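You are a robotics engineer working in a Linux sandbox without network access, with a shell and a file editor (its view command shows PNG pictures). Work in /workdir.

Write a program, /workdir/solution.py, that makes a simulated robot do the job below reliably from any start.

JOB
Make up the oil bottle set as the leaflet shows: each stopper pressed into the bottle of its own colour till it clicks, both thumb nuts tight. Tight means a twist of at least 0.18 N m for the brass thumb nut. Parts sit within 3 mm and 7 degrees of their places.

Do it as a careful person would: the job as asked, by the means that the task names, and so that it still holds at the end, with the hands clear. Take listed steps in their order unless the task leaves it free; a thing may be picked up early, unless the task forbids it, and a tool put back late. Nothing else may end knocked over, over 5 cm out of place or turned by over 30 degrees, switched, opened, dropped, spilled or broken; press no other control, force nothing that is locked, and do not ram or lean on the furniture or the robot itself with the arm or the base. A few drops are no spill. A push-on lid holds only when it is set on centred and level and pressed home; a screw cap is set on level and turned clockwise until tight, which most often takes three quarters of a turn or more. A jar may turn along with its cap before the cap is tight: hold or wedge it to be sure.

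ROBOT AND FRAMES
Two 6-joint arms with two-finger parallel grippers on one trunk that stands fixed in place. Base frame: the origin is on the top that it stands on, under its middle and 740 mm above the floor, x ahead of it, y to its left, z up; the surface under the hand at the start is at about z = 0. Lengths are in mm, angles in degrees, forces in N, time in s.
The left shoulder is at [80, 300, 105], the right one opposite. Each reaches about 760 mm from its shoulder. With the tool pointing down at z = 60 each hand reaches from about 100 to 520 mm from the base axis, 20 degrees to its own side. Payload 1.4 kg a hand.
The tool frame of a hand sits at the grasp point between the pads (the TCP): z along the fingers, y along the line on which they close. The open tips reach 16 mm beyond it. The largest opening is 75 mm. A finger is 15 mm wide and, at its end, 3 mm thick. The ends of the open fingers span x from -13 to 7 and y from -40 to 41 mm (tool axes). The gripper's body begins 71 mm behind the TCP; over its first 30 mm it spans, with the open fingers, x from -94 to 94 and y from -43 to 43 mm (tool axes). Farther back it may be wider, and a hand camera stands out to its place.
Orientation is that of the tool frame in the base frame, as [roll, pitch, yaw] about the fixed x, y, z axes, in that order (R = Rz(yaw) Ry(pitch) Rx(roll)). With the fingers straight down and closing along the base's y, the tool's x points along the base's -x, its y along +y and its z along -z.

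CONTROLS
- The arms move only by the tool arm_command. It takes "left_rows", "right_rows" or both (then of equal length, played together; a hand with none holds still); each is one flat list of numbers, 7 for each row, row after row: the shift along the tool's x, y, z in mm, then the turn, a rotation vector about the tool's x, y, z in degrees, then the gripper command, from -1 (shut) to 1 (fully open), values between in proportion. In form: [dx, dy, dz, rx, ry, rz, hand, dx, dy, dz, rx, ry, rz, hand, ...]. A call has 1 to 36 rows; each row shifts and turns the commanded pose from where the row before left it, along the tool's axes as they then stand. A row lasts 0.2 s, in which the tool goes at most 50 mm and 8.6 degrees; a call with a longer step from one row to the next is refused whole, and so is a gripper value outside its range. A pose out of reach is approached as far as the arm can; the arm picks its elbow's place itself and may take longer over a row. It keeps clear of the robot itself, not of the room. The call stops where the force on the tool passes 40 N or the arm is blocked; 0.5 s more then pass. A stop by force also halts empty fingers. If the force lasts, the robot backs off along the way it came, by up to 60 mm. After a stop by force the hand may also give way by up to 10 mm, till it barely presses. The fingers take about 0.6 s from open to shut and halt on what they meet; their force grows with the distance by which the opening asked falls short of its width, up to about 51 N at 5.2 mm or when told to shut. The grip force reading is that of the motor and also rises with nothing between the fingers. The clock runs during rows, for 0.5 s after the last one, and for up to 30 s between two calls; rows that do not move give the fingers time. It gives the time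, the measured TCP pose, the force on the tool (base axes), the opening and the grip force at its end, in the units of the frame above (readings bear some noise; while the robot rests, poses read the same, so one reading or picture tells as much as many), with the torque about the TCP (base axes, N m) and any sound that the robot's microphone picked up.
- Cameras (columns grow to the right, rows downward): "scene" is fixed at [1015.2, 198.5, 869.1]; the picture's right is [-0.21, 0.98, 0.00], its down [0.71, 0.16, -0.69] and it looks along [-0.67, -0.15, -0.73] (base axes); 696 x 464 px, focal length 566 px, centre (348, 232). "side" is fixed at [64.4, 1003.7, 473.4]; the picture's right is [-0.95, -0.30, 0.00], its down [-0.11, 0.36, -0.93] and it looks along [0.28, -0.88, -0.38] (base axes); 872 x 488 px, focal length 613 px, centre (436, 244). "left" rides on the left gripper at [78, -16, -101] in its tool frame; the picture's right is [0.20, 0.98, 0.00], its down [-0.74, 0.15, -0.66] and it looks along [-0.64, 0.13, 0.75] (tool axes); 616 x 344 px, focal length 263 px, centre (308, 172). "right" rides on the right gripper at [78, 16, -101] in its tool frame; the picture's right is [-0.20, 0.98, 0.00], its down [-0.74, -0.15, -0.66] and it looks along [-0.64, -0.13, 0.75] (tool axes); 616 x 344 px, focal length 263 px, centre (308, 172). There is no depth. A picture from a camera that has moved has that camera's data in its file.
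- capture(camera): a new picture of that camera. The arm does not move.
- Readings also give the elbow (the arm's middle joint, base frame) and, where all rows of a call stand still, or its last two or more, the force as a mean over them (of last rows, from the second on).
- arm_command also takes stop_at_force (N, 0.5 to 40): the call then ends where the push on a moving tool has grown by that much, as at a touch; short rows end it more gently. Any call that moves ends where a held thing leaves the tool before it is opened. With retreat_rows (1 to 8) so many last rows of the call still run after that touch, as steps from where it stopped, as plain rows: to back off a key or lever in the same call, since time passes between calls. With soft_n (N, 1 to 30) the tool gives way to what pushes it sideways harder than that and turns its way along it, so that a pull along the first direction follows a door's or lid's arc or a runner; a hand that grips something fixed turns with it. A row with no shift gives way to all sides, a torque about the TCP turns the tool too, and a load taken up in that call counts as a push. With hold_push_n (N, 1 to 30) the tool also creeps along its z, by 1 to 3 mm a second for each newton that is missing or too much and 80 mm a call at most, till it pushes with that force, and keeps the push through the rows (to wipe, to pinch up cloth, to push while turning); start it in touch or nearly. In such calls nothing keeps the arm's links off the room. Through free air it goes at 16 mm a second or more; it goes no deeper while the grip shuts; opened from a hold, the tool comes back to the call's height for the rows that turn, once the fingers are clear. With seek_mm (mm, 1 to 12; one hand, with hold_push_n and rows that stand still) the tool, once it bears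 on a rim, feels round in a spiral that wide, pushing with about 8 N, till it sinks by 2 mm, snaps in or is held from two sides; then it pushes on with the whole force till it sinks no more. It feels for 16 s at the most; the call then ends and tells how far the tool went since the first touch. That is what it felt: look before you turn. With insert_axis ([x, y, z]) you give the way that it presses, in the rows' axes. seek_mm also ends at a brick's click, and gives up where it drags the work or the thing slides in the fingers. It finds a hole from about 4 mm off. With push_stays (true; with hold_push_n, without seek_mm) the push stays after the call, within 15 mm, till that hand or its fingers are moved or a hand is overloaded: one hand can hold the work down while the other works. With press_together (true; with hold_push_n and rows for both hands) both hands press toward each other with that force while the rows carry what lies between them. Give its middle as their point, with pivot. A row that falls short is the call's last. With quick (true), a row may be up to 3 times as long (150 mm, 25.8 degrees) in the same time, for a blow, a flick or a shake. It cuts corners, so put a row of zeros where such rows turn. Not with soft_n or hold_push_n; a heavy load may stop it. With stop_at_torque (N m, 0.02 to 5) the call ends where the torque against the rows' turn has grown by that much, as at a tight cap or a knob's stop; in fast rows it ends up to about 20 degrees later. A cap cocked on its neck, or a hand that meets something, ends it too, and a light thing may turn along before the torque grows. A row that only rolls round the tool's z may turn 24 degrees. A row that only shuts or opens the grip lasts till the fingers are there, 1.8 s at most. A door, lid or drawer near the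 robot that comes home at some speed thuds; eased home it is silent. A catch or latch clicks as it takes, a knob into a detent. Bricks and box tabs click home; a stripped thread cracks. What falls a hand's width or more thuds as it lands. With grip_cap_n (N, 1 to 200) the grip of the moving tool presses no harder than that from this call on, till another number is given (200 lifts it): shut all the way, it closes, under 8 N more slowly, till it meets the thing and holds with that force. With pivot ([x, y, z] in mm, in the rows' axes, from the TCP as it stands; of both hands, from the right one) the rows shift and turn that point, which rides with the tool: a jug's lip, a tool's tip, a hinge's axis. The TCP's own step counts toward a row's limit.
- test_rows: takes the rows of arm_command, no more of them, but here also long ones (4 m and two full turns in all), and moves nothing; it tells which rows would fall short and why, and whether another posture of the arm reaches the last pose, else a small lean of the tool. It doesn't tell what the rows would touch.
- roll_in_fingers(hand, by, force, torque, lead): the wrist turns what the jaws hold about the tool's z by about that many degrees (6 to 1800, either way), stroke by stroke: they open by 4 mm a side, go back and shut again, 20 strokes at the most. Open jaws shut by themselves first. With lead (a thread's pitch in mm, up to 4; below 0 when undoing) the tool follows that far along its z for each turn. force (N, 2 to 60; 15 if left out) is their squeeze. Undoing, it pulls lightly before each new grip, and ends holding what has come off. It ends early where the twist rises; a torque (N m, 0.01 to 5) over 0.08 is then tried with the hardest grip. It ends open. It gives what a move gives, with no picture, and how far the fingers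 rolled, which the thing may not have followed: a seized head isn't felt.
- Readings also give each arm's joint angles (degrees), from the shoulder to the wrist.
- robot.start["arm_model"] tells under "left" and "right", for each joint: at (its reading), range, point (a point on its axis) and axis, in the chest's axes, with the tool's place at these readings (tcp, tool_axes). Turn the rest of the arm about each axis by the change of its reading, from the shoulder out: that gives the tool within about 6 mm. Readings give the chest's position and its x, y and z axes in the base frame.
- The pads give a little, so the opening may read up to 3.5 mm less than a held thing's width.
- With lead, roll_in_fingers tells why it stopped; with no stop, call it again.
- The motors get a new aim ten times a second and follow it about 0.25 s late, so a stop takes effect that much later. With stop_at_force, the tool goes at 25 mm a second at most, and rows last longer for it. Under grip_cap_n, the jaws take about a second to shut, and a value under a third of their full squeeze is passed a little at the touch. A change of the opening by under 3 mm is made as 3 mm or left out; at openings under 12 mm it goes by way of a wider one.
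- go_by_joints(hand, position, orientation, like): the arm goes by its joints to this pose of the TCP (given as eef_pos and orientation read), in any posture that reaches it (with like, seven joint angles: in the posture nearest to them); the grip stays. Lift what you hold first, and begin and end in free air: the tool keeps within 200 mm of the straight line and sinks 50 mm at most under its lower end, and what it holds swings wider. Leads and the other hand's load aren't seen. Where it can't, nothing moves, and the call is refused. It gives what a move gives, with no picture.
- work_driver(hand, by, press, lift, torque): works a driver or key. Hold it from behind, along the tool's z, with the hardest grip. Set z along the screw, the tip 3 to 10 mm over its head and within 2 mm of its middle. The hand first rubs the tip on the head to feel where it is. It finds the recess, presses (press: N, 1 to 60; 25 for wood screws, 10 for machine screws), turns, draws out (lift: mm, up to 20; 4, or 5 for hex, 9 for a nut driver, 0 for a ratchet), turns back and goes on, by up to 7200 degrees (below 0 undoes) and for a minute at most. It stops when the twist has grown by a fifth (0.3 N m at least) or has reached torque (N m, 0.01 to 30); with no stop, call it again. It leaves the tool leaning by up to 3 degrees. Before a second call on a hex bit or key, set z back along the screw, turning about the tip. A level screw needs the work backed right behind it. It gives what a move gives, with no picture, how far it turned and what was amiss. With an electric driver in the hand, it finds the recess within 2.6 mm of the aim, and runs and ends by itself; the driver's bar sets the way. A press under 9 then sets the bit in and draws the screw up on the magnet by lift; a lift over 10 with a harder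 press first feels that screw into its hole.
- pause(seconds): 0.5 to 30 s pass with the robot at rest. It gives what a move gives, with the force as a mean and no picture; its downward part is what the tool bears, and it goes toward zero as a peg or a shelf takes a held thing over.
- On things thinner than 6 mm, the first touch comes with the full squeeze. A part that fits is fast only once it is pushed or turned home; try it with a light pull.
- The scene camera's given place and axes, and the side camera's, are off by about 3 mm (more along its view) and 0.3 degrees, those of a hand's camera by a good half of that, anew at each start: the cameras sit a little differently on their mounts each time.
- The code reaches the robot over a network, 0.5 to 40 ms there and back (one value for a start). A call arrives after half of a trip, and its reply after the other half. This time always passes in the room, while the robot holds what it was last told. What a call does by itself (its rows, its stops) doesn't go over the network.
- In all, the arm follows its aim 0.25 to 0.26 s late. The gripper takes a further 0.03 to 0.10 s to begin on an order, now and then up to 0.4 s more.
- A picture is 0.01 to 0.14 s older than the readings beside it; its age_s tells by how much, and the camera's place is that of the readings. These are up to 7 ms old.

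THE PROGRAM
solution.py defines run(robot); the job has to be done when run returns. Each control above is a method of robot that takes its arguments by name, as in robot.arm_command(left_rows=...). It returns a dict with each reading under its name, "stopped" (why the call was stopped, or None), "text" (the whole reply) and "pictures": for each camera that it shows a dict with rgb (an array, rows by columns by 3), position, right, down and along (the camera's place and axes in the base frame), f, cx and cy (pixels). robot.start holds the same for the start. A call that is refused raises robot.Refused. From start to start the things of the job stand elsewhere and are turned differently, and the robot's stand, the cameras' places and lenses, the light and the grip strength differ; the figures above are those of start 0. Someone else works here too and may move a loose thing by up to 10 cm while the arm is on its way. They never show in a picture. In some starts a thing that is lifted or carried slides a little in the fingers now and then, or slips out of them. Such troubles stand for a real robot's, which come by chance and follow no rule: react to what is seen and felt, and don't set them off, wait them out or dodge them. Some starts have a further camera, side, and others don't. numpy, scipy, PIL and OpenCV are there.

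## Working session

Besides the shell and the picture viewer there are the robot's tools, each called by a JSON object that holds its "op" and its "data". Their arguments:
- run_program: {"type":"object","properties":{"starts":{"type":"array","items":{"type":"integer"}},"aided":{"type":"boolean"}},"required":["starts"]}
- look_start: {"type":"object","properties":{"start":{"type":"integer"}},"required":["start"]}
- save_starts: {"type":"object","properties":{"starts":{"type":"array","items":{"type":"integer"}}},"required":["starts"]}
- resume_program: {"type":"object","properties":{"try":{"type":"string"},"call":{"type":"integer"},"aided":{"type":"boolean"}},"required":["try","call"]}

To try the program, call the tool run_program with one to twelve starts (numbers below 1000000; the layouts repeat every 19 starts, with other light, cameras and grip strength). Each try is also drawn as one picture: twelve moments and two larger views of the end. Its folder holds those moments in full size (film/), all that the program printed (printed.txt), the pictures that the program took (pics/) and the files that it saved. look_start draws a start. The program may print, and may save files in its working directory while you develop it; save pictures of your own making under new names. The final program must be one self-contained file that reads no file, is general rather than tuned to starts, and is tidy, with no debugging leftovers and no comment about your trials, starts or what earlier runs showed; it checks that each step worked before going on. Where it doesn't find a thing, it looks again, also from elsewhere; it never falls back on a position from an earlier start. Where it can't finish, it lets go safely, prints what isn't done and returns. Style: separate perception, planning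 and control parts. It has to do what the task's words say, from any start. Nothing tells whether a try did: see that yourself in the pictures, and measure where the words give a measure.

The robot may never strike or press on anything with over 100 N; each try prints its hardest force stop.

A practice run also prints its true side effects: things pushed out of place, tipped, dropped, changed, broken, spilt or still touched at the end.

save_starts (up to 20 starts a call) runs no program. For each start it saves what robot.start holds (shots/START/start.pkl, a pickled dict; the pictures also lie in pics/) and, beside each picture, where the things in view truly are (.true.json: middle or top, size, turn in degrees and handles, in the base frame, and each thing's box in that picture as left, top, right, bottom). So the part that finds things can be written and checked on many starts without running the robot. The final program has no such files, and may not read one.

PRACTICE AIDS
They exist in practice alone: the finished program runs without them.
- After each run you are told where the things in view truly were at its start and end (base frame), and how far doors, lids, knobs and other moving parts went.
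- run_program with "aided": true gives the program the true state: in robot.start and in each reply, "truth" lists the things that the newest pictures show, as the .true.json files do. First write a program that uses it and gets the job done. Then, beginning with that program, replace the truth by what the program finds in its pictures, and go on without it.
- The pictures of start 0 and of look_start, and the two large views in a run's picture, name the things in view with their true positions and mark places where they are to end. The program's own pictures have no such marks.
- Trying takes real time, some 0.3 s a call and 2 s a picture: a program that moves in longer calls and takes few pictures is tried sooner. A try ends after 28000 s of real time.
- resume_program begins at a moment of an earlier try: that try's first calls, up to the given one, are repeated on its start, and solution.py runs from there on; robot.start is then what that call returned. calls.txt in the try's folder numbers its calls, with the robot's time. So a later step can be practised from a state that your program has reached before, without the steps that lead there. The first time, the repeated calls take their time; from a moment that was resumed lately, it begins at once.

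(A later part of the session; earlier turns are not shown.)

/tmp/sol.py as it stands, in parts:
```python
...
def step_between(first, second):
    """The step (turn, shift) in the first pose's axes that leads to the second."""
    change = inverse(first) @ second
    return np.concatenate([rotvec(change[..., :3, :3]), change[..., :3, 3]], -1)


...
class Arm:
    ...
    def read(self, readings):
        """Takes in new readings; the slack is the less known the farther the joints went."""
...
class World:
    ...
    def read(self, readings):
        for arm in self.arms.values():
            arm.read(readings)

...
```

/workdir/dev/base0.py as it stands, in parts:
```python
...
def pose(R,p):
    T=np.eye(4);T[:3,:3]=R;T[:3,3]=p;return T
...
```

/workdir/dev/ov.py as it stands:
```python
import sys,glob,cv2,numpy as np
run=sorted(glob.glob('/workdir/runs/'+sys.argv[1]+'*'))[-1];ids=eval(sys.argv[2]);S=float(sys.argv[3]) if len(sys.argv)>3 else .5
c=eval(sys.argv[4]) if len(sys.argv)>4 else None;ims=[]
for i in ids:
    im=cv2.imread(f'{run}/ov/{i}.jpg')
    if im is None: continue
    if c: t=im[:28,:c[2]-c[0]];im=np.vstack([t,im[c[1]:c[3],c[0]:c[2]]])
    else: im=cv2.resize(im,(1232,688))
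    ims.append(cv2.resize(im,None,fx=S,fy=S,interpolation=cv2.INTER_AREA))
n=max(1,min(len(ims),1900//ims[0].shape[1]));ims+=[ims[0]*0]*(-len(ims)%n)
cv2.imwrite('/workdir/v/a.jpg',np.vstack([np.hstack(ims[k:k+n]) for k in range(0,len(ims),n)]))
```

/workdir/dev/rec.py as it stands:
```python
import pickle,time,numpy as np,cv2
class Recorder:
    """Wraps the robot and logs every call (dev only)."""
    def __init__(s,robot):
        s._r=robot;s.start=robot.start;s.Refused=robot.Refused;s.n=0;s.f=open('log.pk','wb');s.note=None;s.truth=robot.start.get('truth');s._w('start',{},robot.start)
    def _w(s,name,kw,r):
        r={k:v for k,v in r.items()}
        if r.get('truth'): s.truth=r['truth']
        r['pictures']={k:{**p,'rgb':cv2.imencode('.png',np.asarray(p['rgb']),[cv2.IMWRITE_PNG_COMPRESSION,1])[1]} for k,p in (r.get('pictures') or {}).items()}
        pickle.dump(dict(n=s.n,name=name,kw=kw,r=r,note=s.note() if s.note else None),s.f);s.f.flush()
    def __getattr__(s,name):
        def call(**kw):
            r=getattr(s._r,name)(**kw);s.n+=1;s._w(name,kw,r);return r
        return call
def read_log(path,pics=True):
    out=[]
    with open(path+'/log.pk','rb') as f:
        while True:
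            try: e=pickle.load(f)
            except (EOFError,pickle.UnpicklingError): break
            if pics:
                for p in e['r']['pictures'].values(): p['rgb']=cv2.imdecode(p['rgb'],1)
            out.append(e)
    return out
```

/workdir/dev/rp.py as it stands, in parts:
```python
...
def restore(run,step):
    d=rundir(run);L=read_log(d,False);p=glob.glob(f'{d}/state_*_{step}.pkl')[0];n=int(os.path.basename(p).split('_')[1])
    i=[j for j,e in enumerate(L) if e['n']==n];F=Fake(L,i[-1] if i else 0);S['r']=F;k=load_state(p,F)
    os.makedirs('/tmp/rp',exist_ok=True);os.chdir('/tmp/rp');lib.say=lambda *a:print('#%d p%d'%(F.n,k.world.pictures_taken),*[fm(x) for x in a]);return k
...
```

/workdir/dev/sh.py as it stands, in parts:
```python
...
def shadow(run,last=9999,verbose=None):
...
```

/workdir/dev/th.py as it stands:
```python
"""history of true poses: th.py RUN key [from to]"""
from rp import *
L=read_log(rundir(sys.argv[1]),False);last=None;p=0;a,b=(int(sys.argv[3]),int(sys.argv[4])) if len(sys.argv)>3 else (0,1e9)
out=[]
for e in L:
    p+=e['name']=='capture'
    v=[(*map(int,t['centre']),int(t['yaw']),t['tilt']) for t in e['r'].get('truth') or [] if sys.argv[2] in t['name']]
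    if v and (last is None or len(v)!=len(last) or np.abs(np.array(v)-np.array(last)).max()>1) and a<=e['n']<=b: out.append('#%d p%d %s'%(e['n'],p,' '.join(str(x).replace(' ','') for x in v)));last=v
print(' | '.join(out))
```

```bash
cd /workdir && awk '{split($2,a,"#"); if (a[2]>=521 && a[2]<=612 || a[2]>=767 && a[2]<=902 || a[2]>=1141 && a[2]<=1200|| a[2]>=1255 && a[2]<=1320) print}' runs/037_start35/say.txt | cut -c1-170; cat dev/sh.py
```

```text
1131 #521 p289   gate 34 13 height 44.5
1131 #521 p289 SETBACK the white bottle doesn't go in
1159 #532 p296    miss [0.8 1.8 0.1 -5.1 -1.1 33.6] F [0.0 -0.7 -1.7]
1164 #536 p299    miss [0.9 1.7 0.0 -4.6 2.3 -9.6] F [-0.2 0.1 0.6]
1164 #536 p299   down -9.7
1171 #543 p301 == white bottle left 1.7 to caddy [-29.5 -30.0 9.0] hold [-5.2 -19.5 -29.7 -1.4 0.8 115.5]
1184 #556 p306 SETBACK the left hand doesn't get to the white bottle
1206 #572 p313 == white bottle right 6.8 to caddy [-29.5 -30.0 9.0] hold [11.8 -28.4 43.9 -1.3 -1.3 115.2]
1216 #581 p316 gripped white bottle opening 24.1
1241 #592 p322    miss [-0.2 -0.0 0.5 -1.4 -1.1 77.6] F [-1.1 -0.2 -2.6]
1245 #596 p324    miss [-0.2 -0.4 0.0 1.4 -1.3 58.3] F [0.0 -0.1 -1.9]
1249 #599 p326    miss [-0.0 -0.1 0.2 0.1 0.9 44.9] F [0.1 -1.0 -2.6]
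1249 #599 p326   gate 54 0 height 44.9
1254 #603 p328    miss [-0.0 -0.0 0.2 0.5 0.3 25.6] F [0.9 0.2 -2.2]
1254 #603 p328   gate 34 0 height 25.6
1257 #606 p330    miss [-0.0 -0.9 -0.1 2.4 0.0 1.2] F [0.0 0.3 1.5]
1257 #606 p330   down 1.2
1490 #770 p406 == black stopper left 15.3 to black bottle [0.0 0.0 128.0] hold [-18.8 -70.3 -25.9 -5.2 3.0 8.9]
1501 #782 p411 SETBACK the left hand doesn't get to the black stopper
1533 #800 p418 == black stopper left 17.7 to black bottle [0.0 0.0 128.0] hold [-105.6 13.9 130.4 -5.5 1.5 10.2]
1545 #814 p423 gripped black stopper opening 25.8
1563 #824 p429    miss [0.6 0.6 0.4 -3.5 1.8 38.0] F [-0.2 -0.4 -0.2]
1568 #828 p431    miss [-1.8 -6.5 0.1 -0.7 1.7 15.6] F [0.7 -0.9 -0.1]
1572 #831 p433    miss [-1.1 -2.9 0.2 -1.7 0.7 17.0] F [-0.2 -0.4 -0.5]
1572 #831 p433 SETBACK the black stopper has turned in the fingers
1594 #845 p442    miss [0.0 0.2 0.4 -2.6 0.8 37.8] F [-2.0 -0.5 -0.8]
1599 #849 p444    miss [-0.2 0.8 0.3 -1.1 1.0 16.9] F [2.7 -1.2 -0.2]
1602 #852 p446    miss [0.1 0.6 0.1 -1.0 1.0 18.6] F [0.2 0.1 0.4]
1606 #853 p446   gate 16 0 height 15.5
1610 #857 p448    miss [-3.9 -13.6 0.2 0.6 -1.4 21.1] F [-0.8 -0.3 0.2]
1610 #857 p448 SETBACK the black stopper has turned in the fingers
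1632 #871 p457    miss [5.9 21.7 0.6 -3.9 3.6 37.1] F [0.6 0.2 -0.2]
1632 #871 p457 SETBACK the black stopper has turned in the fingers
1651 #884 p466    miss [0.5 0.3 0.2 -2.4 -0.1 38.3] F [0.0 -0.2 1.2]
1657 #888 p468    miss [0.1 -0.0 -0.1 0.0 -0.6 19.6] F [0.0 -0.4 0.4]
1661 #891 p470    miss [0.2 0.3 -0.1 0.0 0.4 7.3] F [-0.3 0.4 0.0]
1661 #891 p470   gate 16 0 height 7.3
1665 #894 p472    miss [0.1 -0.9 0.1 -0.2 0.7 3.4] F [-0.5 -0.1 3.7]
1665 #894 p472   down 3.4
1670 #895 p472   pressed 11 [] [239.0 -28.4 152.0] [-1.0 0.6 0.4]
1676 #896 p472 heard: snap
1676 #896 p472   pressed 15 ['snap'] [239.8 -28.0 150.0] [-3.3 -0.1 -0.6]
2080 #1145 p587 == nut left 4.1 to caddy [-82.0 0.0 203.0] hold [-13.1 -17.0 -74.2 -1.0 3.6 18.2]
2090 #1158 p592 gripped nut opening 24.6
2106 #1168 p598    miss [0.3 -0.0 0.2 1.0 1.2 29.6] F [0.1 -0.4 -0.5]
2111 #1172 p600    miss [0.4 -0.4 0.1 2.4 -0.3 7.7] F [0.3 -0.5 0.3]
2114 #1175 p602    miss [0.1 -0.3 -0.1 1.2 -0.6 8.6] F [0.6 -1.8 -0.3]
2117 #1178 p604    miss [0.2 -0.3 -0.0 1.1 1.5 9.4] F [0.7 1.1 -1.4]
2121 #1179 p604   gate 6.2 0 height 4.1
2125 #1183 p606    miss [0.4 -0.0 -0.1 0.5 0.2 8.8] F [0.7 0.6 -0.9]
2129 #1184 p606   gate 6.2 1 height 4.0
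2133 #1188 p608    miss [0.3 0.1 -0.2 0.7 -0.3 9.5] F [-0.1 -1.5 0.7]
2137 #1189 p608   gate 6.2 2 height 3.8
2141 #1193 p610    miss [0.0 -0.0 -0.2 -0.8 -0.4 9.7] F [-0.3 0.1 -1.4]
2144 #1196 p612    miss [0.1 -0.2 0.2 1.2 0.4 11.9] F [-0.1 0.9 -1.7]
2147 #1199 p614    miss [0.3 -0.2 0.1 0.6 1.0 10.4] F [0.4 -0.8 -0.4]
2151 #1200 p614   gate 6.2 3 height 3.7
2230 #1255 p640   gate 6.2 11 height 3.0
2235 #1259 p642    miss [0.1 0.2 -0.2 -0.1 0.2 10.3] F [-0.1 0.2 -1.2]
2239 #1260 p642   gate 6.2 12 height 2.8
2243 #1264 p644    miss [-0.1 -0.0 -0.3 0.1 -0.8 9.7] F [0.6 0.8 -2.9]
2246 #1265 p644   gate 6.2 13 height 3.1
2246 #1265 p644 SETBACK the nut doesn't go in
2262 #1273 p649    miss [-0.2 -0.6 0.5 1.2 -0.1 44.9] F [-0.2 -0.1 0.8]
2266 #1275 p650    miss [-0.1 -0.5 0.3 1.6 1.3 2.2] F [0.2 -0.7 1.8]
2266 #1275 p650   down 2.2
2273 #1282 p652 == nut left 4.1 to caddy [-82.0 0.0 203.0] hold [-15.7 -15.7 -89.0 0.0 3.7 18.2]
2283 #1293 p656 gripped nut opening 24.1
2304 #1303 p662    miss [-0.9 -0.3 -0.6 0.3 2.7 30.4] F [0.0 -0.1 -1.3]
2310 #1307 p664    miss [0.3 -0.1 -0.1 0.4 -0.7 8.0] F [0.7 -2.2 2.3]
2316 #1310 p666    miss [-0.9 0.1 0.2 -0.1 -1.2 -0.4] F [0.9 -1.8 3.8]
2316 #1310 p666   gate 6.2 0 height -0.4
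2321 #1313 p668    miss [-0.9 0.2 0.2 -0.2 -1.1 -0.5] F [0.4 2.4 -0.3]
2321 #1313 p668   down -0.5
2328 #1318 p670 == fasten nut right 10.8 100.0
"""sh.py RUN... : passive replay of the perception events of runs with the present code; errors against the truth"""
from rp import *
import collections
World.look=dbg._look
MID={n:k.middle for n,k in KINDS.items()}
def true_of(truth,t):
    key=t.name.replace(' bottle',' oil bottle');c=[x for x in truth if key in x['name']]
    if not c: return None
    x=min(c,key=lambda x:np.linalg.norm(x['centre']-t.middle()))
    return x if np.linalg.norm(x['centre']-t.middle())<22 else None
def err(truth,t):
    x=true_of(truth,t);return None if x is None else t.middle()-x['centre']
def events(run):
    if os.path.exists(rundir(run)+'/events.pk'): E=pickle.load(open(rundir(run)+'/events.pk','rb'))
    else:
        f=open(rundir(run)+'/events2.pk','rb');E=[]
        while True:
            try: E.append(pickle.load(f))
            except EOFError: break
    out=[]
    for e in E:
        if e[0]=='look' and isinstance(e[2],str):
            p=out[-1] if out else 'x'
            if p[0]=='look' and p[3]==e[3] and e[2] not in p[2] and e[1]==p[1]+len(p[2]) and e[3]: p[2].append(e[2]);continue
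            e=('look',e[1],[e[2]],e[3],e[4])
        if e[0]=='recheck':
            p=out.pop();e=('recheck2',p[1],p[2][0],e[1],(p[4].get('extras',2),))
        out.append(e)
    return out
def shadow(run,last=9999,verbose=None):
    k=restore(run,'s');F=S['r'];lib.say=lambda *a:None;EV=events(run)
    old=k.world;n=F.n;w=k.world=World(F);S['w']=w
    for i in range(1,n+1):
        if F.L[i]['name']=='capture': F.i=i-1;w.inspect(F.L[i]['kw']['camera'])
        else: w.read(F.L[i]['r'])
    T=[]
    for o in old.things:
        t=min([t for t in w.named(o.name) if t not in T],key=lambda t:np.linalg.norm(t.middle()-o.middle()));T.append(t)
        if o.found and not t.found: t.put(T[old.things.index(o.parent)] if o.parent else None,o.pose,sliding(o.pose,5,5),o.freedom)
        if t.found and t.kind.turns in (2,4):
            a=yaw_of(inverse(t.where())@o.where());u=2*np.pi/t.kind.turns;w.belief.recast(t,turn(2,round(a/u)*u))
    w.things=T;S['survey']=[np.hypot(*e[:2]) for t in w.known() if (e:=err(F.L[0]['r']['truth'],t)) is not None]
    def seat(s): return k.seats[s] if isinstance(s,int) else Seat(s[1],None,s[2])
    k.seats=seats_of(w)
    fits={};truth=None;rec=[]
    for n,e in enumerate(EV):
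        if e[0] in('read','look','inspect'): truth=F.L[e[1]]['r'].get('truth') or truth
        if e[0]=='read': w.read(F.L[e[1]]['r'])
        elif e[0]=='look':
            F.i=e[1]-1;F.n=F.i;r=w.look(e[2],*[T[i] for i in e[3]],**e[4]);fits=dict(zip(e[3],r))
            held=[t for t in w.known() if t.parent in w.arms.values()]
            sup=[T[i] for i in e[3] if T[i] not in held and T[i].name!='handle']
            if held and sup and held[0] in [T[i] for i in e[3]] and truth and np.linalg.norm((held[0].middle()-w['caddy'].middle())[:2])<100:
                a,b,c=err(truth,held[0]),err(truth,sup[-1]),err(truth,w['caddy'])
                if a is not None and b is not None and c is not None:
                    rec.append((w.pictures_taken,T.index(held[0]),held[0].name,a-b,a-c,b-c,e[2][0],[f and round(float(f.matched),2) for f in r],np.degrees(np.arccos(min(1,held[0].where()[2,2])))-true_of(truth,held[0])['tilt']))
                    if verbose and verbose[0]<=w.pictures_taken<=verbose[1]: print(rec[-1][0],e[2],held[0].name,'held',fm(a-c),'sup',fm(b-c),rec[-1][-2],'tilt %.0f/%d'%(np.degrees(np.arccos(min(1,held[0].where()[2,2]))),true_of(truth,held[0])['tilt']))
            if w.pictures_taken>=last: break
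        elif e[0]=='inspect': F.i=e[1]-1;w.inspect(e[2])
        elif e[0]=='recheck2': F.i=e[1]-1;w.recheck(e[2],T[e[3]],*e[4])
        elif e[0]=='judge': w.judge(T[e[1]],fits.get(e[1]))
        elif e[0]=='lose': w.lose(T[e[1]])
        elif e[0]=='grasp': w.note_grasp(w.arms[e[1]],T[e[2]],e[3])
        elif e[0]=='release': w.note_release(T[e[1]],seat(e[2]),e[3])
        elif e[0]=='inside': w.note_inside(T[e[1]],seat(e[2]))
        elif e[0]=='bump': w.note_bump(T[e[1]],seat(e[2]))
        elif e[0]=='touch': w.note_touch(w.arms[e[1]])
        elif e[0]=='turn': w.note_turn(T[e[1]],seat(e[2]),e[3])
    return k,rec
LAST={'035_start27':400,'033_start22':283,'034_start23':149,'033_start24':159,'034_start19':380,'034_start21':225,'034_start20':323}
def report(run):
    k,rec=shadow(run,LAST.get(run,9999));g=collections.OrderedDict()
    for r in rec:
        if r[6] in SIDES: g.setdefault((r[1],r[2]),[]).append(r)
    out=[];allv=[]
    for (i,n),v in g.items():
        E=np.array([x[3] for x in v[1:6] or v]);l=np.hypot(E[:,0],E[:,1]);allv.append((l.mean(),l.max(),np.abs(E[:,2]).mean()))
        out.append('%s %.1f/%.1f z%+.1f'%(''.join(x[:3] for x in n.split()),l.mean(),l.max(),E[:,2].mean())+(' t%+.0f'%np.mean([x[-1] for x in v[:6]]) if 'stopper' in n else ''))
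    return run,allv,out,[n.split()[-1] for i,n in g],[np.r_[a.side,a.errors[:12]/RAD,a.errors[12:18]*DEG] for a in k.world.arms.values()],S['survey']
def job(a):
    lib.P.update(a[1]);return report(a[0])
if __name__=='__main__':
    import multiprocessing as mp
    runs=os.environ.get('RUNS','035_start21 035_start25 035_start26 035_start27 036_start28 036_start29 036_start30 036_start31').split();base=dict(getattr(lib,'P',{}));lib.P=getattr(lib,'P',{})
    for v in sys.argv[1:] or ['']:
        with mp.Pool(2) as p: R=p.map(job,[(r,{**base,**eval('dict(%s)'%v)}) for r in runs],1)
        A=np.vstack([r[1] for r in R]);N=np.array(sum([r[3] for r in R],[]))
        print(v,'=> mean %.2f max %.2f z %.2f worst'%tuple(A.mean(0)),np.sort(A[:,1])[-4:].round(1),' '.join('%s %.2f'%(n[:3],A[N==n,0].mean()) for n in sorted(set(N))),flush=True)
        print('   survey',[round(float(max(r[5])),1) for r in R],'mean %.2f'%np.mean([np.mean(r[5]) for r in R]))
        if os.environ.get('REG'):
            E=np.vstack([r[4] for r in R]);np.set_printoptions(precision=2,suppress=True,linewidth=150);print('mean',E.mean(0)[1:]);print('sd',E.std(0)[1:]);X=np.c_[E[:,1:7],np.ones(len(E))]
            for i,n in zip(range(13,19),'rx ry rz x y z'.split()):
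                c=np.linalg.solve(X.T@X+0.1*np.eye(7),X.T@E[:,i]);print(n,c,'res',(E[:,i]-X@c).std().round(2))
        if os.environ.get('V'):
            for r in R: print('  ',r[0][-2:],' '.join(x for x in r[2] if re.match(os.environ['V'],x)))
```

```bash
cd /workdir && cat > dev/sh2.py <<'EOF'
"""sh2.py RUN from to : verbose passive replay"""
from sh import *
if len(sys.argv)>4: exec(open(sys.argv[4]).read())
k,rec=shadow(sys.argv[1],int(sys.argv[3]),(int(sys.argv[2]),int(sys.argv[3])))
EOF
time python dev/sh2.py 037_start35 150 670 2>&1 | awk 'NR<14 || NR%5==0' | cut -c1-150; cat src/e_vision.py
```

```text
157 ['left', 'scene', 'right', 'side'] white bottle held [-2.3 5.0 -9.4] sup [0.0 0.0 0.0] [0.91, 0.77] tilt 1/2
159 ['left', 'right'] white bottle held [-2.3 5.4 -9.7] sup [0.0 0.0 0.0] [0.92, False] tilt 0/1
161 ['scene', 'side'] white bottle held [-2.3 5.5 -9.7] sup [0.0 0.0 0.0] [0.9, 0.64] tilt 0/1
163 ['left', 'right'] white bottle held [-2.5 5.4 -9.6] sup [0.0 0.0 0.0] [0.89, False] tilt 0/1
165 ['scene', 'side'] white bottle held [-2.4 5.5 -9.6] sup [0.0 0.0 0.0] [0.91, 0.66] tilt 0/1
167 ['left', 'right'] white bottle held [-2.6 5.5 -9.8] sup [0.0 0.0 0.0] [0.91, False] tilt 0/1
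169 ['scene', 'side'] white bottle held [-2.7 5.5 -9.8] sup [0.0 0.0 0.0] [0.91, 0.71] tilt 0/1
171 ['left', 'right'] white bottle held [-1.7 5.8 -9.9] sup [0.0 0.0 0.0] [0.92, False] tilt 1/1
173 ['scene', 'side'] white bottle held [-1.6 5.5 -10.0] sup [0.0 0.0 0.0] [0.91, 0.69] tilt 1/1
175 ['left', 'right'] white bottle held [-2.8 6.0 -9.9] sup [0.0 0.0 0.0] [0.91, False] tilt 0/1
177 ['scene', 'side'] white bottle held [-2.8 5.8 -9.9] sup [0.0 0.0 0.0] [0.91, 0.77] tilt 1/1
179 ['left', 'right'] white bottle held [-2.5 5.8 -9.8] sup [0.0 0.0 0.0] [0.9, False] tilt 1/1
181 ['scene', 'side'] white bottle held [-2.5 5.9 -9.7] sup [0.0 0.0 0.0] [0.91, 0.7] tilt 1/1
185 ['scene', 'side'] white bottle held [-2.0 5.5 -10.2] sup [0.0 0.0 0.0] [0.92, 0.69] tilt 1/1
195 ['left', 'right'] white bottle held [-2.2 6.5 -9.7] sup [0.0 0.0 0.0] [0.9, False] tilt 0/1
205 ['scene', 'side'] white bottle held [-2.1 6.2 -10.1] sup [0.0 0.0 0.0] [0.91, 0.75] tilt 0/2
215 ['left', 'right'] white bottle held [-0.7 6.3 -10.2] sup [0.0 0.0 0.0] [0.87, False] tilt 1/2
225 ['scene', 'side'] white bottle held [-0.9 6.9 -11.1] sup [0.0 0.0 0.0] [0.89, 0.76] tilt 1/3
235 ['left', 'right'] white bottle held [-0.7 5.3 -10.7] sup [0.0 0.0 0.0] [0.88, False] tilt 1/3
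245 ['scene', 'side'] white bottle held [-0.3 5.9 -10.6] sup [0.0 0.0 0.0] [0.9, 0.75] tilt 0/1
255 ['left', 'right'] white bottle held [-0.8 5.5 -11.5] sup [0.0 0.0 0.0] [0.88, False] tilt 1/3
265 ['scene', 'side'] white bottle held [-1.8 4.9 -11.8] sup [0.0 0.0 0.0] [0.91, 0.66] tilt 1/3
275 ['left', 'right'] white bottle held [-0.5 4.9 -11.4] sup [0.0 0.0 0.0] [0.89, False] tilt 1/1
285 ['scene', 'side'] white bottle held [-1.5 5.9 -11.4] sup [0.0 0.0 0.0] [0.9, 0.66] tilt 0/1
326 ['right', 'left'] white bottle held [0.4 -0.2 0.4] sup [0.0 0.0 0.0] [0.94, 0.93] tilt 0/1
346 ['right', 'left'] collar held [-0.0 -0.5 1.2] sup [-0.1 -0.1 -0.3] [0.83, 0.9, 0.96] tilt 0/1
366 ['right', 'left'] collar held [0.0 0.2 -0.1] sup [0.5 0.2 -0.1] [0.9, 0.77, 0.94] tilt 0/0
397 ['right', 'scene', 'left', 'side'] collar held [0.2 0.4 -0.5] sup [0.1 0.2 -0.1] [0.94, 0.99, 0.95] tilt 1/1
431 ['left', 'right'] black stopper held [-0.1 -0.9 -0.6] sup [-0.1 -0.1 -0.2] [0.88, 0.77, 0.79] tilt 7/2
448 ['left', 'right'] black stopper held [-0.2 -1.6 1.8] sup [-0.0 0.4 -0.2] [0.88, 0.82, 0.78] tilt 14/7
472 ['left', 'right'] black stopper held [0.6 -0.2 0.1] sup [-0.4 -0.1 -0.3] [0.99, 0.79, 0.8] tilt 1/2
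543 ['left', 'scene', 'right', 'side'] white stopper held [0.3 -0.7 0.4] sup [0.3 0.2 0.2] [0.92, 0.99, 0.84] tilt 1/1
580 ['scene', 'side'] handle held [-0.6 -0.6 0.6] sup [0.0 0.0 0.0] [0.95, 0.86] tilt 0/0
602 ['left', 'right'] nut held [1.6 -3.5 -1.0] sup [0.0 0.0 0.0] [0.94, 0.97, 0.86] tilt 0/1
612 ['left', 'right'] nut held [0.7 -4.0 -1.7] sup [0.0 0.0 0.0] [0.93, 0.97, 0.84] tilt 0/1
622 ['left', 'right'] nut held [1.6 -4.7 -1.8] sup [0.0 0.0 0.0] [0.95, 0.97, 0.85] tilt 0/1
632 ['left', 'right'] nut held [1.2 -4.9 -2.4] sup [0.0 0.0 0.0] [0.93, 0.96, 0.82] tilt 0/1
642 ['left', 'right'] nut held [1.9 -5.1 -2.2] sup [0.0 0.0 0.0] [0.93, 0.97, 0.82] tilt 0/1
668 ['left', 'right'] nut held [-0.5 -1.9 -0.0] sup [0.0 0.0 0.0] [0.96, 0.95, 0.92] tilt 1/0
# ======================================================================
# Perception: fitting a shape to a picture
# ======================================================================
def ramp(value, zero, one):
    return np.clip((value - zero) / (one - zero), 0, 1)


def likeness(tones, paint):
    """How much tones (lightness, redness, blueness) look like a paint, from 0 to 1."""
    light, red, blue = cv2.split(cv2.GaussianBlur(tones, (0, 0), 1) if paint == "white" else tones)
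    colour, hue = cv2.cartToPolar(red, -blue, angleInDegrees=True)
    tests = {
        "oak": ((colour, 0.2, 0.31), (hue, 32, 42), (hue, 78, 69), (light, -2, -1.4)),
        "beech": ((colour, 0.08, 0.16), (colour + 0.15 * light, 0.45, 0.3), (hue, 30, 42),
                  (hue, 78, 68)),
        "brass": ((colour + 0.5 * light.clip(0), 0.3, 0.5), (hue, 61, 69), (hue, 115, 100)),
        "pale": ((colour, 0.07, 0.14), (colour + 0.3 * light, 0.4, 0.3), (hue, 38, 48),
                 (hue, 85, 72), (light, -1.0, -0.4)),
        "dark": ((colour, 0.16, 0.28), (hue, 12, 24), (hue, 60, 51), (light, -0.1, -0.45)),
        "green": ((red, -0.06, -0.14), (blue, 0.02, -0.05)),
        "blue": ((blue - red, 0.15, 0.3), (blue, 0.03, 0.12)),
        "black": ((light, -0.5, -1.1), (red, -0.02, 0.07), (blue, -0.5, -0.3)),
        "white": ((red, 0.015, 0.04), (colour, 0.26, 0.16), (light, -1.0, -0.5)),
    }[paint]
    return np.min([ramp(*test) for test in tests], 0)


class Lens:
    """How a camera sees points that are given in its axes."""

    def __init__(self, data, blockers):
        self.focal, self.centre = data["f"], np.array([data["cx"], data["cy"]]) - 0.5
        self.size = np.array(np.shape(data["rgb"])[1::-1])
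        self.blockers, self.balls = blockers, np.zeros((0, 4))

    def project(self, points):
        return points[..., :2] / np.maximum(points[..., 2:], 10) * self.focal + self.centre

    def rays(self, pixels):
        pixels = np.asarray(pixels, float)
        return np.concatenate([(pixels - self.centre) / self.focal, 0 * pixels[..., :1] + 1], -1)

    def shows(self, points):
        """Which points, in the camera's axes, lie in the picture and not behind the robot."""
        shown = (points[:, 2] > 25) & (np.abs(self.project(points) - self.size / 2)
                                       < self.size / 2 - 4).all(1)
        for solid in self.blockers:
            shown[shown] = ~solid.hides(points[shown], np.zeros(3), 2.0)
        sight = unit(points[shown])
        along = sight @ self.balls[:, :3].T
        hit = dot(self.balls[:, :3], self.balls[:, :3]) - along ** 2 < self.balls[:, 3] ** 2
        shown[shown] = ~(hit & (along > 0) & (along < dot(sight, points[shown])[:, None])).any(1)
        return shown


class Picture(Lens):
    """A camera's picture, prepared for finding edges and paints."""

    def __init__(self, data, camera, blockers):
        super().__init__(data, blockers)
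        self.camera, self.maps = camera, {}
        self.rgb = np.asarray(data["rgb"], np.float32)
        self.channels = self.rgb @ np.float32([[1 / 3, 0.7, -0.5], [1 / 3, 0, 1], [1 / 3, -0.7, -0.5]])

    def is_far_from(self, thing):
        """Whether a pixel covers more than about a millimetre of a thing."""
        return np.linalg.norm(thing.middle() - self.camera.where()[:3, 3]) > 1.1 * self.focal

    def tones(self):
        """Each pixel's lightness, redness and blueness against those of the table."""
        if "tones" not in self.maps:
            logs = np.log(cv2.GaussianBlur(self.rgb, (0, 0), 0.6) + 10)
            tones = logs @ np.float32([[1 / 3, 1, 0], [1 / 3, -1, -1], [1 / 3, 0, 1]])
            pixels = np.mgrid[0:self.size[0]:6, 0:self.size[1]:6].reshape(2, -1).T
            pose = self.camera.where()
            rays = self.rays(pixels) @ pose[:3, :3].T
            ground = pose[:3, 3] - rays * pose[2, 3] / np.minimum(rays[:, 2:], -1e-3)
            bare = (np.abs(ground[:, :2] - (270, 50)) < (380, 650)).all(1)
            bare[bare] = self.shows(carry(inverse(pose), ground[bare]))
            self.maps["tones"] = tones - self.camera.table_tone(
                tones[pixels[bare, 1], pixels[bare, 0]])
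        return self.maps["tones"]

    def paint(self, name):
        """How much each pixel looks like a paint, from 0 to 1."""
        if name not in self.maps:
            self.maps[name] = likeness(self.tones(), name)
        return self.maps[name]

    def flow(self):
        """The edges' strength (up to 1) and direction, as twice their angle."""
        if "flow" not in self.maps:
            smooth = cv2.GaussianBlur(self.channels, (0, 0), 0.7)
            gx, gy = (cv2.Sobel(smooth, cv2.CV_32F, *way, scale=1 / 8) for way in ((1, 0), (0, 1)))
            xx, yy, xy = (cv2.transform(a * b, np.ones((1, 3))) for a, b in ((gx, gx), (gy, gy), (gx, gy)))
            norm = xx + yy + (1.5 + 0.03 * smooth[..., 0]) ** 2
            self.maps["flow"] = np.dstack([(xx - yy) / norm, 2 * xy / norm])
        return self.maps["flow"]

    def blurred(self, name, blur):
        if (name, blur) not in self.maps:
            image = self.flow() if name == "flow" else self.paint(name)
            self.maps[name, blur] = cv2.GaussianBlur(image, (0, 0), blur) if blur > 1 else image
        return self.maps[name, blur]


def sample(image, pixels):
    """The image's values at an array of rows of pixels."""
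    return cv2.remap(image, pixels.astype(np.float32), None, cv2.INTER_LINEAR,
                     borderMode=cv2.BORDER_REPLICATE)


def unhidden(points, things):
    """Which points, in a camera's axes, lie behind none of these things (kind, pose)."""
    free, sight = np.ones(len(points), bool), unit(points)
    for kind, pose in things:
        middle = carry(pose, kind.middle)
        along = sight @ middle
        near = free & (middle @ middle - along ** 2 < kind.size ** 2 / 4)
        near &= along - kind.size / 2 < dot(sight, points)
        if near.any():
            back = inverse(pose)
            own = carry(back, points[near])
            free[near] = ~np.any([solid.hides(own, back[:3, 3], 0.7) for solid in kind.shape.solids], 0)
    return free


def thinned(items, count):
    return items[np.linspace(0, len(items) - 1, min(count, len(items))).astype(int)]


class Contour:
    """The points on a shape's edges that a picture should show, at a pose in the camera's axes."""

    def __init__(self, picture, shape, pose, others=(), most=400):
        self.picture, self.pose = picture, pose
        eye = inverse(pose)[:3, 3]
        points, across, paints, outer = shape.outline(eye)

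        def exposed(keep):
            near = points[keep] + unit(eye - points[keep]) * 1.5
            return keep[~np.any([solid.hides(near, eye, -0.5) for solid in shape.solids], 0)]

        def in_view(keep):
            keep = keep[picture.shows(carry(pose, points[keep]))]
            return keep[unhidden(carry(pose, points[keep]), others)]

        whole = exposed(thinned(np.arange(len(points)), 2 * most))
        keep = in_view(whole)
        self.share = len(keep) / max(len(whole), 1)
        if 5 < len(keep) < most / 4 and len(points) > 2 * most > 500:
            keep = exposed(in_view(np.arange(len(points))))
        keep = thinned(keep, most)
        self.points, self.across = points[keep], across[keep]
        self.paints, self.outer = paints[keep], outer[keep]

    def __len__(self):
        return np.count_nonzero(self.paints != FAINT)

    def length(self):
        """Its length in the picture, in stretches of three pixels."""
        return len(np.unique((self.drawn(self.pose)[0] / 3).astype(int), axis=0))

    def suits(self, pose):
        """Whether another pose is so like its own that the same edges show."""
        return (np.abs(self.drawn(pose)[0] - self.drawn(self.pose)[0]).max() < 4
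                and np.abs(step_between(self.pose, pose)[:3]).max() < 6 * RAD)

    def absorb(self, other, pose):
        """Adds the points of another contour, which has this pose in the first one's axes."""
        self.points = np.vstack([self.points, carry(pose, other.points)])
        self.across = np.vstack([self.across, other.across @ pose[:3, :3].T])
        self.paints, self.outer = np.r_[self.paints, other.paints], np.r_[self.outer, other.outer]

    def drawn(self, pose, pick=slice(None)):
        """The pixels of the points and the edges' normals there, at one pose or at many."""
        across = self.across[pick] @ np.swapaxes(pose[..., :2, :3], -1, -2)
        return self.picture.project(carry(pose, self.points[pick])), unit(across)

    def slopes(self, pose):
        """How far each pixel moves, in its two axes, for a step of the pose."""
        seen = carry(pose, self.points)
        lens = np.zeros((len(seen), 2, 3))
        lens[:, 0, 0] = lens[:, 1, 1] = 1
        lens[:, :, 2] = -seen[:, :2] / seen[:, 2:]
        lens = lens * (self.picture.focal / seen[:, 2, None, None]) @ pose[:3, :3]
        return np.concatenate([np.cross(self.points[:, None], lens), lens], 2)

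    def scores(self, poses, blur, most=90):
        """How well the edges and paints agree with the picture at each pose."""
        pick = thinned(np.flatnonzero(self.paints != FAINT), most)
        pixels, normals = self.drawn(poses, pick)
        flow = sample(self.picture.blurred("flow", blur), pixels)
        nx, ny = normals[..., 0], normals[..., 1]
        score = (flow[..., 0] * (nx * nx - ny * ny) + flow[..., 1] * 2 * nx * ny) * blur ** 0.6
        for paint in set(self.paints[pick]) - {CREASE}:
            image, mine = self.picture.blurred(PAINTS[paint], blur), self.paints[pick] == paint
            aside = normals[:, mine] * (0.8 + blur * 0.7)
            score[:, mine] += 0.7 * (sample(image, pixels[:, mine] - aside) - 0.6
                                     * self.outer[pick][mine] * sample(image, pixels[:, mine] + aside))
        return score.mean(1)

    def offsets(self, pose, reach):
        """How far along its normal each point's nearest edge lies, and how clear that is."""
        pixels, normals = self.drawn(pose)
        steps = np.arange(-reach - 1.5, reach + 1.51, 0.5)
        line = pixels[:, None] + normals[:, None] * steps[:, None]
        along = normals[:, None, ::-1] * (1, -1)
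        values = sum(sample(self.picture.channels, line + along * k) for k in (-1, 0, 1)) / 3
        rise = np.linalg.norm(values[:, 4:] + values[:, 3:-1] - values[:, 1:-3] - values[:, :-4],
                              axis=2) / 2
        clear = (rise / (0.04 * values[:, 2:-2, 0] + 2.5))[:, 1:-1]
        steps = steps[3:-3]
        clear = (clear > 0.8) * clear ** 2 / (clear ** 2 + 4)
        clear *= (rise[:, 1:-1] >= rise[:, :-2]) & (rise[:, 1:-1] > rise[:, 2:])
        best = (clear * np.exp(-(steps / reach) ** 2 * 1.4)).argmax(1)
        rows = np.arange(len(best))
        before, peak, after = (rise[rows, best + k] for k in range(3))
        fine = 0.25 * (before - after) / np.minimum(before - 2 * peak + after, -1e-6)
        return steps[best] + np.clip(fine, -0.5, 0.5), clear[rows, best]


def root_of(covariance):
    values, vectors = np.linalg.eigh(covariance)
    return vectors * np.sqrt(np.maximum(values, 0))


def search(contour, pose, covariance, effort=1200):
    """The best-scoring pose within the uncertainty about a pose, coarse to fine; and its score."""
    root = root_of(covariance)
    moves = contour.slopes(pose) @ root
    sizes, ways = np.linalg.eigh(np.einsum("nai,naj->ij", moves, moves) / len(moves))
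    sizes, root = np.sqrt(np.maximum(sizes, 1e-9)), root @ ways
    blur = 1
    while blur < 16 and np.prod(np.maximum(1, 2.2 * sizes / blur)) > effort:
        blur *= 2
    random = np.random.default_rng(0)
    count = int(np.clip(3 * np.prod(np.maximum(1, 2.2 * sizes / blur)), 40, effort))
    tries = random.normal(size=(count, 6)) * 1.35 * (sizes > 0.3 * blur)
    tries[0] = 0
    for blur in [b for b in (16, 8, 4, 2, 1) if b <= blur] + [1]:
        steps = tries @ root.T
        poses = pose @ frame(rot(steps[:, :3]), steps[:, 3:])
        scores = contour.scores(poses, blur)
        best = np.argsort(0.006 * dot(tries, tries) - scores)[:8]
        found = poses[best[0]], scores[best[0]]
        jitter = random.normal(size=(effort // 50, 8, 6)) * np.minimum(0.7, 0.6 * blur / sizes)
        jitter[0] = 0
        tries = (tries[best] + jitter).reshape(-1, 6)
    return found


class Fit:
    """A contour's pose, drawn onto the picture's edges from a start, under a prior.

    Blur and shading make a silhouette look a little too wide or too narrow, which is not to be
    taken for nearness; so its swelling, in pixels, is fitted along."""

    def __init__(self, contour, start, prior, covariance, reaches=(3, 2.5, 2)):
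        self.contour, self.pose, self.length = contour, start, contour.length()
        scale = contour.picture.focal / np.linalg.norm(carry(start, contour.points.mean(0)))
        swelling = 0.2 ** 2 + (0.05 * scale) ** 2
        doubt = block_diag(covariance, swelling)
        for reach in reaches:
            offsets, clear = contour.offsets(self.pose, reach)
            pixels, normals = contour.drawn(self.pose)
            slopes = np.c_[np.einsum("na,nai->ni", normals, contour.slopes(self.pose)), contour.outer]
            trust = np.sqrt(20 * self.length) / len(pixels) / (0.25 * reach) ** 2
            away, step = np.r_[step_between(self.pose, prior), 0], np.zeros(7)
            for _ in range(4):
                weights = trust * clear / (1 + ((offsets - slopes @ step) / (0.25 * reach)) ** 2)
                information, pull = (slopes.T * weights) @ slopes, (slopes.T * weights) @ offsets
                step = away + doubt @ np.linalg.solve(np.eye(7) + information @ doubt,
                                                      pull - information @ away)
            self.pose = nudged(self.pose, step[:6])
        share = information[:6, 6] / (information[6, 6] + 1 / swelling)
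        self.information = information[:6, :6] - np.outer(share, information[6, :6])
        self.pull = pull[:6] - share * pull[6] - self.information @ step[:6]
        matches = (np.abs(offsets - slopes @ step) < 0.9) * np.minimum(2.5 * clear, 1)
        self.matched = matches[contour.paints != FAINT].mean()
        away = step_between(self.pose, prior)
        self.surprise = away @ np.linalg.solve(covariance + spread(0.1, 0.2), away)

    def merit(self):
        return self.matched - 0.006 * self.surprise

    def painted(self):
        """How much of what lies just inside the contour has the right paint."""
        contour = self.contour
        pixels, normals = contour.drawn(self.pose)
        inside = [sample(contour.picture.paint(PAINTS[paint]),
                         (pixels - 1.5 * normals)[None, contour.paints == paint])[0]
                  for paint in set(contour.paints) - {CREASE, FAINT}]
        return min([part.mean() for part in inside if len(part) > 0.2 * len(contour)], default=0)

    def measurement(self):
        """The pose, information and pull for the filter, less what the shapes may be off."""
        soften = np.linalg.inv(np.eye(6) + self.information @ spread(0.1, 0.15))
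        return self.pose, soften @ self.information, soften @ self.pull


class Camera(Node):
    """A camera that is fixed in the room or rides on an arm."""

    def __init__(self, belief, data, arm=None):
        axes = np.array([data["right"], data["down"], data["along"]]).T
        pose = frame(Rotation.from_matrix(axes).as_matrix(), data["position"])
        if arm:
            super().__init__(belief, arm, inverse(arm.reading) @ pose, spread(0.2, 1.8))
        else:
            super().__init__(belief, None, pose, spread(0.35, (3, 3, 6)))
        self.data, self.tones = data, []

    def blockers(self, opening):
        back = inverse(self.pose)
        return [Solid(carry(back, solid.points)) for solid in gripper_solids(opening)]

    def lens(self, opening=None):
        return Lens(self.data, self.blockers(opening) if self.parent else [])

    def develop(self, data):
        return Picture(data, self, self.blockers(self.parent.opening) if self.parent else [])

    def table_tone(self, tones):
        """The table's tone in a picture, from pixels that look at it or at things on it."""
        usual = np.median(self.tones, 0) if self.tones else np.zeros(3)
        grey = tones[np.abs(tones[:, 1:] - usual[1:]).max(1) < (0.08 if self.tones else 0.22)]
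        if len(grey) > 150:
            self.tones.append(np.r_[np.percentile(grey[:, 0], 60), np.median(grey[:, 1:], 0)])
            return np.float32(self.tones[-1])
        return np.float32(usual if self.tones else (4.8, 0, 0))
real	1m25.649s
user	1m25.217s
sys	0m0.508s
```

```bash
cd /workdir && python dev/ov.py 037_start35 "[593,595,597,601,602,667]" 0.75; python dev/th.py 037_start35 nut 1150 1320 | cut -c1-900
```

```text
#1150 p589 (436,352,8,-119,0) (432,39,8,79,0) | #1159 p592 (435,353,43,-119,0) (432,39,8,79,0) | #1161 p593 (127,-20,248,-121,2) (432,39,8,79,0) | #1163 p594 (136,-22,241,-123,1) (432,39,8,79,0) | #1169 p598 (137,-22,221,-123,2) (432,39,8,79,0) | #1173 p600 (135,-22,221,-123,1) (432,39,8,79,0) | #1176 p602 (136,-20,222,-123,1) (432,39,8,79,0) | #1179 p604 (136,-22,217,-123,1) (432,39,8,79,0) | #1180 p604 (135,-21,224,-123,1) (432,39,8,79,0) | #1181 p604 (135,-21,222,-123,1) (432,39,8,79,0) | #1184 p606 (135,-22,217,-123,1) (432,39,8,79,0) | #1185 p606 (135,-21,223,-123,1) (432,39,8,79,0) | #1189 p608 (135,-22,217,-123,1) (432,39,8,79,0) | #1190 p608 (135,-23,224,-123,1) (432,39,8,79,0) | #1191 p608 (134,-21,223,-123,1) (432,39,8,79,0) | #1194 p610 (137,-20,225,-123,1) (432,39,8,79,0) | #1200 p614 (134,-21,217,-123,1) (432,39,8,79,0) | #1201 p614 (135,-20,225,-123,1) (432,39,8,79,0) | #12
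```

View /workdir/v/a.jpg

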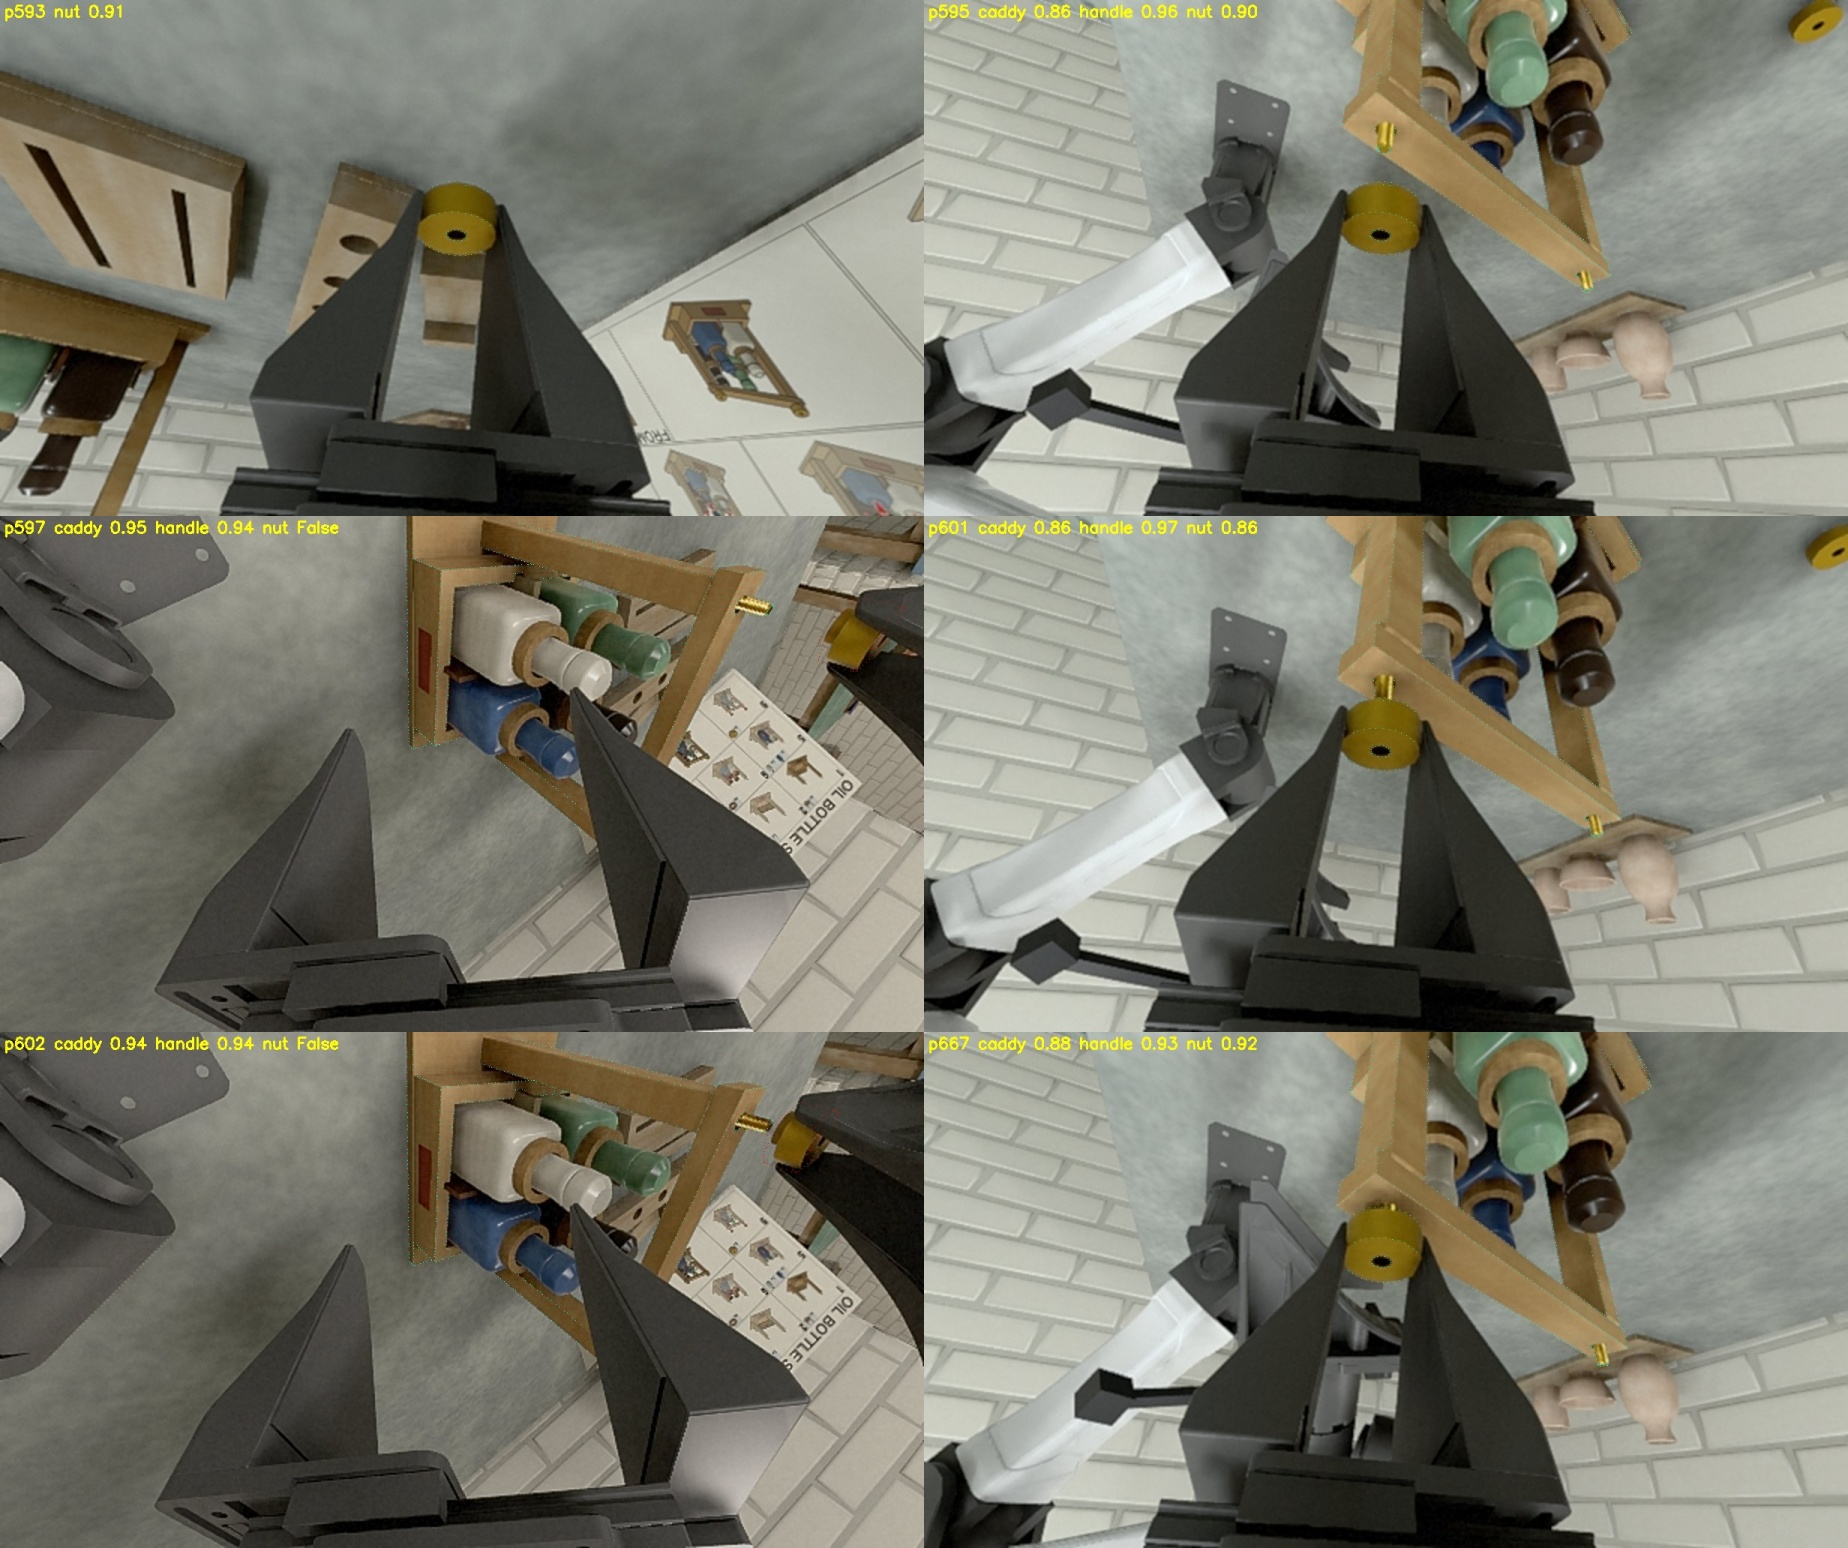

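```bash
cd /workdir && cat > /tmp/t1.py <<'EOF'
import sys; sys.path.insert(0,'/workdir/dev')
from rp import *
np.set_printoptions(precision=2,suppress=True,linewidth=170)
for st in ['s','2','5','6','10','11','14','15','16']:
    k=restore('037_start35',st);w=k.world
    for n in ('left',):
        c=w.cameras[n];a=w.arms[n]
        if st=='s': c0={m:w.cameras[m].pose.copy() for m in w.cameras}
        print(st,n,'cam',step_between(c0[n],c.pose)*DEG,'sd',np.sqrt(np.diag(w.belief.covariance)[c.slot])*DEG,'zero',a.errors[:6]/RAD,'base',a.errors[12:18]*DEG)
EOF
python /tmp/t1.py
```

```text
s left cam [0. 0. 0. 0. 0. 0.] sd [0.2  0.2  0.2  1.71 1.74 1.7 ] zero [ 0.93 -0.44  0.29  3.03 -2.16 -1.67] base [-0.07 -0.76 -0.11 15.8  -1.37 -2.33]
2 left cam [0.03 0.04 0.02 1.33 0.77 2.11] sd [0.08 0.13 0.14 0.38 0.46 0.52] zero [ 1.15  0.14 -0.14  3.49 -2.12 -1.64] base [ 0.22 -1.14 -0.31 18.82 -3.32 -1.78]
5 left cam [-0.01  0.05  0.01  1.31  0.35  2.64] sd [0.07 0.13 0.14 0.37 0.37 0.39] zero [ 1.12  0.14 -0.16  3.59 -2.14 -1.57] base [ 0.24 -1.17 -0.32 19.26 -3.31 -1.28]
6 left cam [0.01 0.07 0.04 1.28 0.52 2.54] sd [0.05 0.12 0.13 0.35 0.29 0.34] zero [ 1.21  0.12 -0.27  3.62 -2.18 -1.63] base [ 0.27 -1.15 -0.33 19.   -3.86 -1.3 ]
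10 left cam [0.01 0.05 0.03 1.32 0.5  2.49] sd [0.05 0.12 0.13 0.35 0.27 0.32] zero [ 1.24  0.15 -0.23  3.62 -2.23 -1.64] base [ 0.28 -1.23 -0.34 19.31 -3.96 -1.06]
11 left cam [0.05 0.01 0.06 1.44 0.14 2.71] sd [0.04 0.11 0.12 0.33 0.22 0.27] zero [ 1.25  0.12 -0.22  3.56 -2.19 -1.61] base [ 0.2  -1.22 -0.35 19.13 -4.29 -0.23]
14 left cam [0.04 0.04 0.05 1.34 0.06 2.97] sd [0.04 0.1  0.11 0.3  0.19 0.23] zero [ 1.23  0.12 -0.16  3.58 -2.19 -1.63] base [ 0.19 -1.22 -0.34 19.28 -4.05 -0.23]
15 left cam [0.05 0.05 0.05 1.33 0.1  2.87] sd [0.04 0.1  0.11 0.29 0.18 0.22] zero [ 1.23  0.13 -0.12  3.57 -2.21 -1.64] base [ 0.22 -1.23 -0.34 19.29 -4.06 -0.28]
16 left cam [0.08 0.05 0.05 1.28 0.21 2.75] sd [0.03 0.1  0.11 0.28 0.17 0.21] zero [ 1.23  0.14 -0.06  3.5  -2.22 -1.66] base [ 0.24 -1.23 -0.33 19.19 -4.08 -0.2 ]
```

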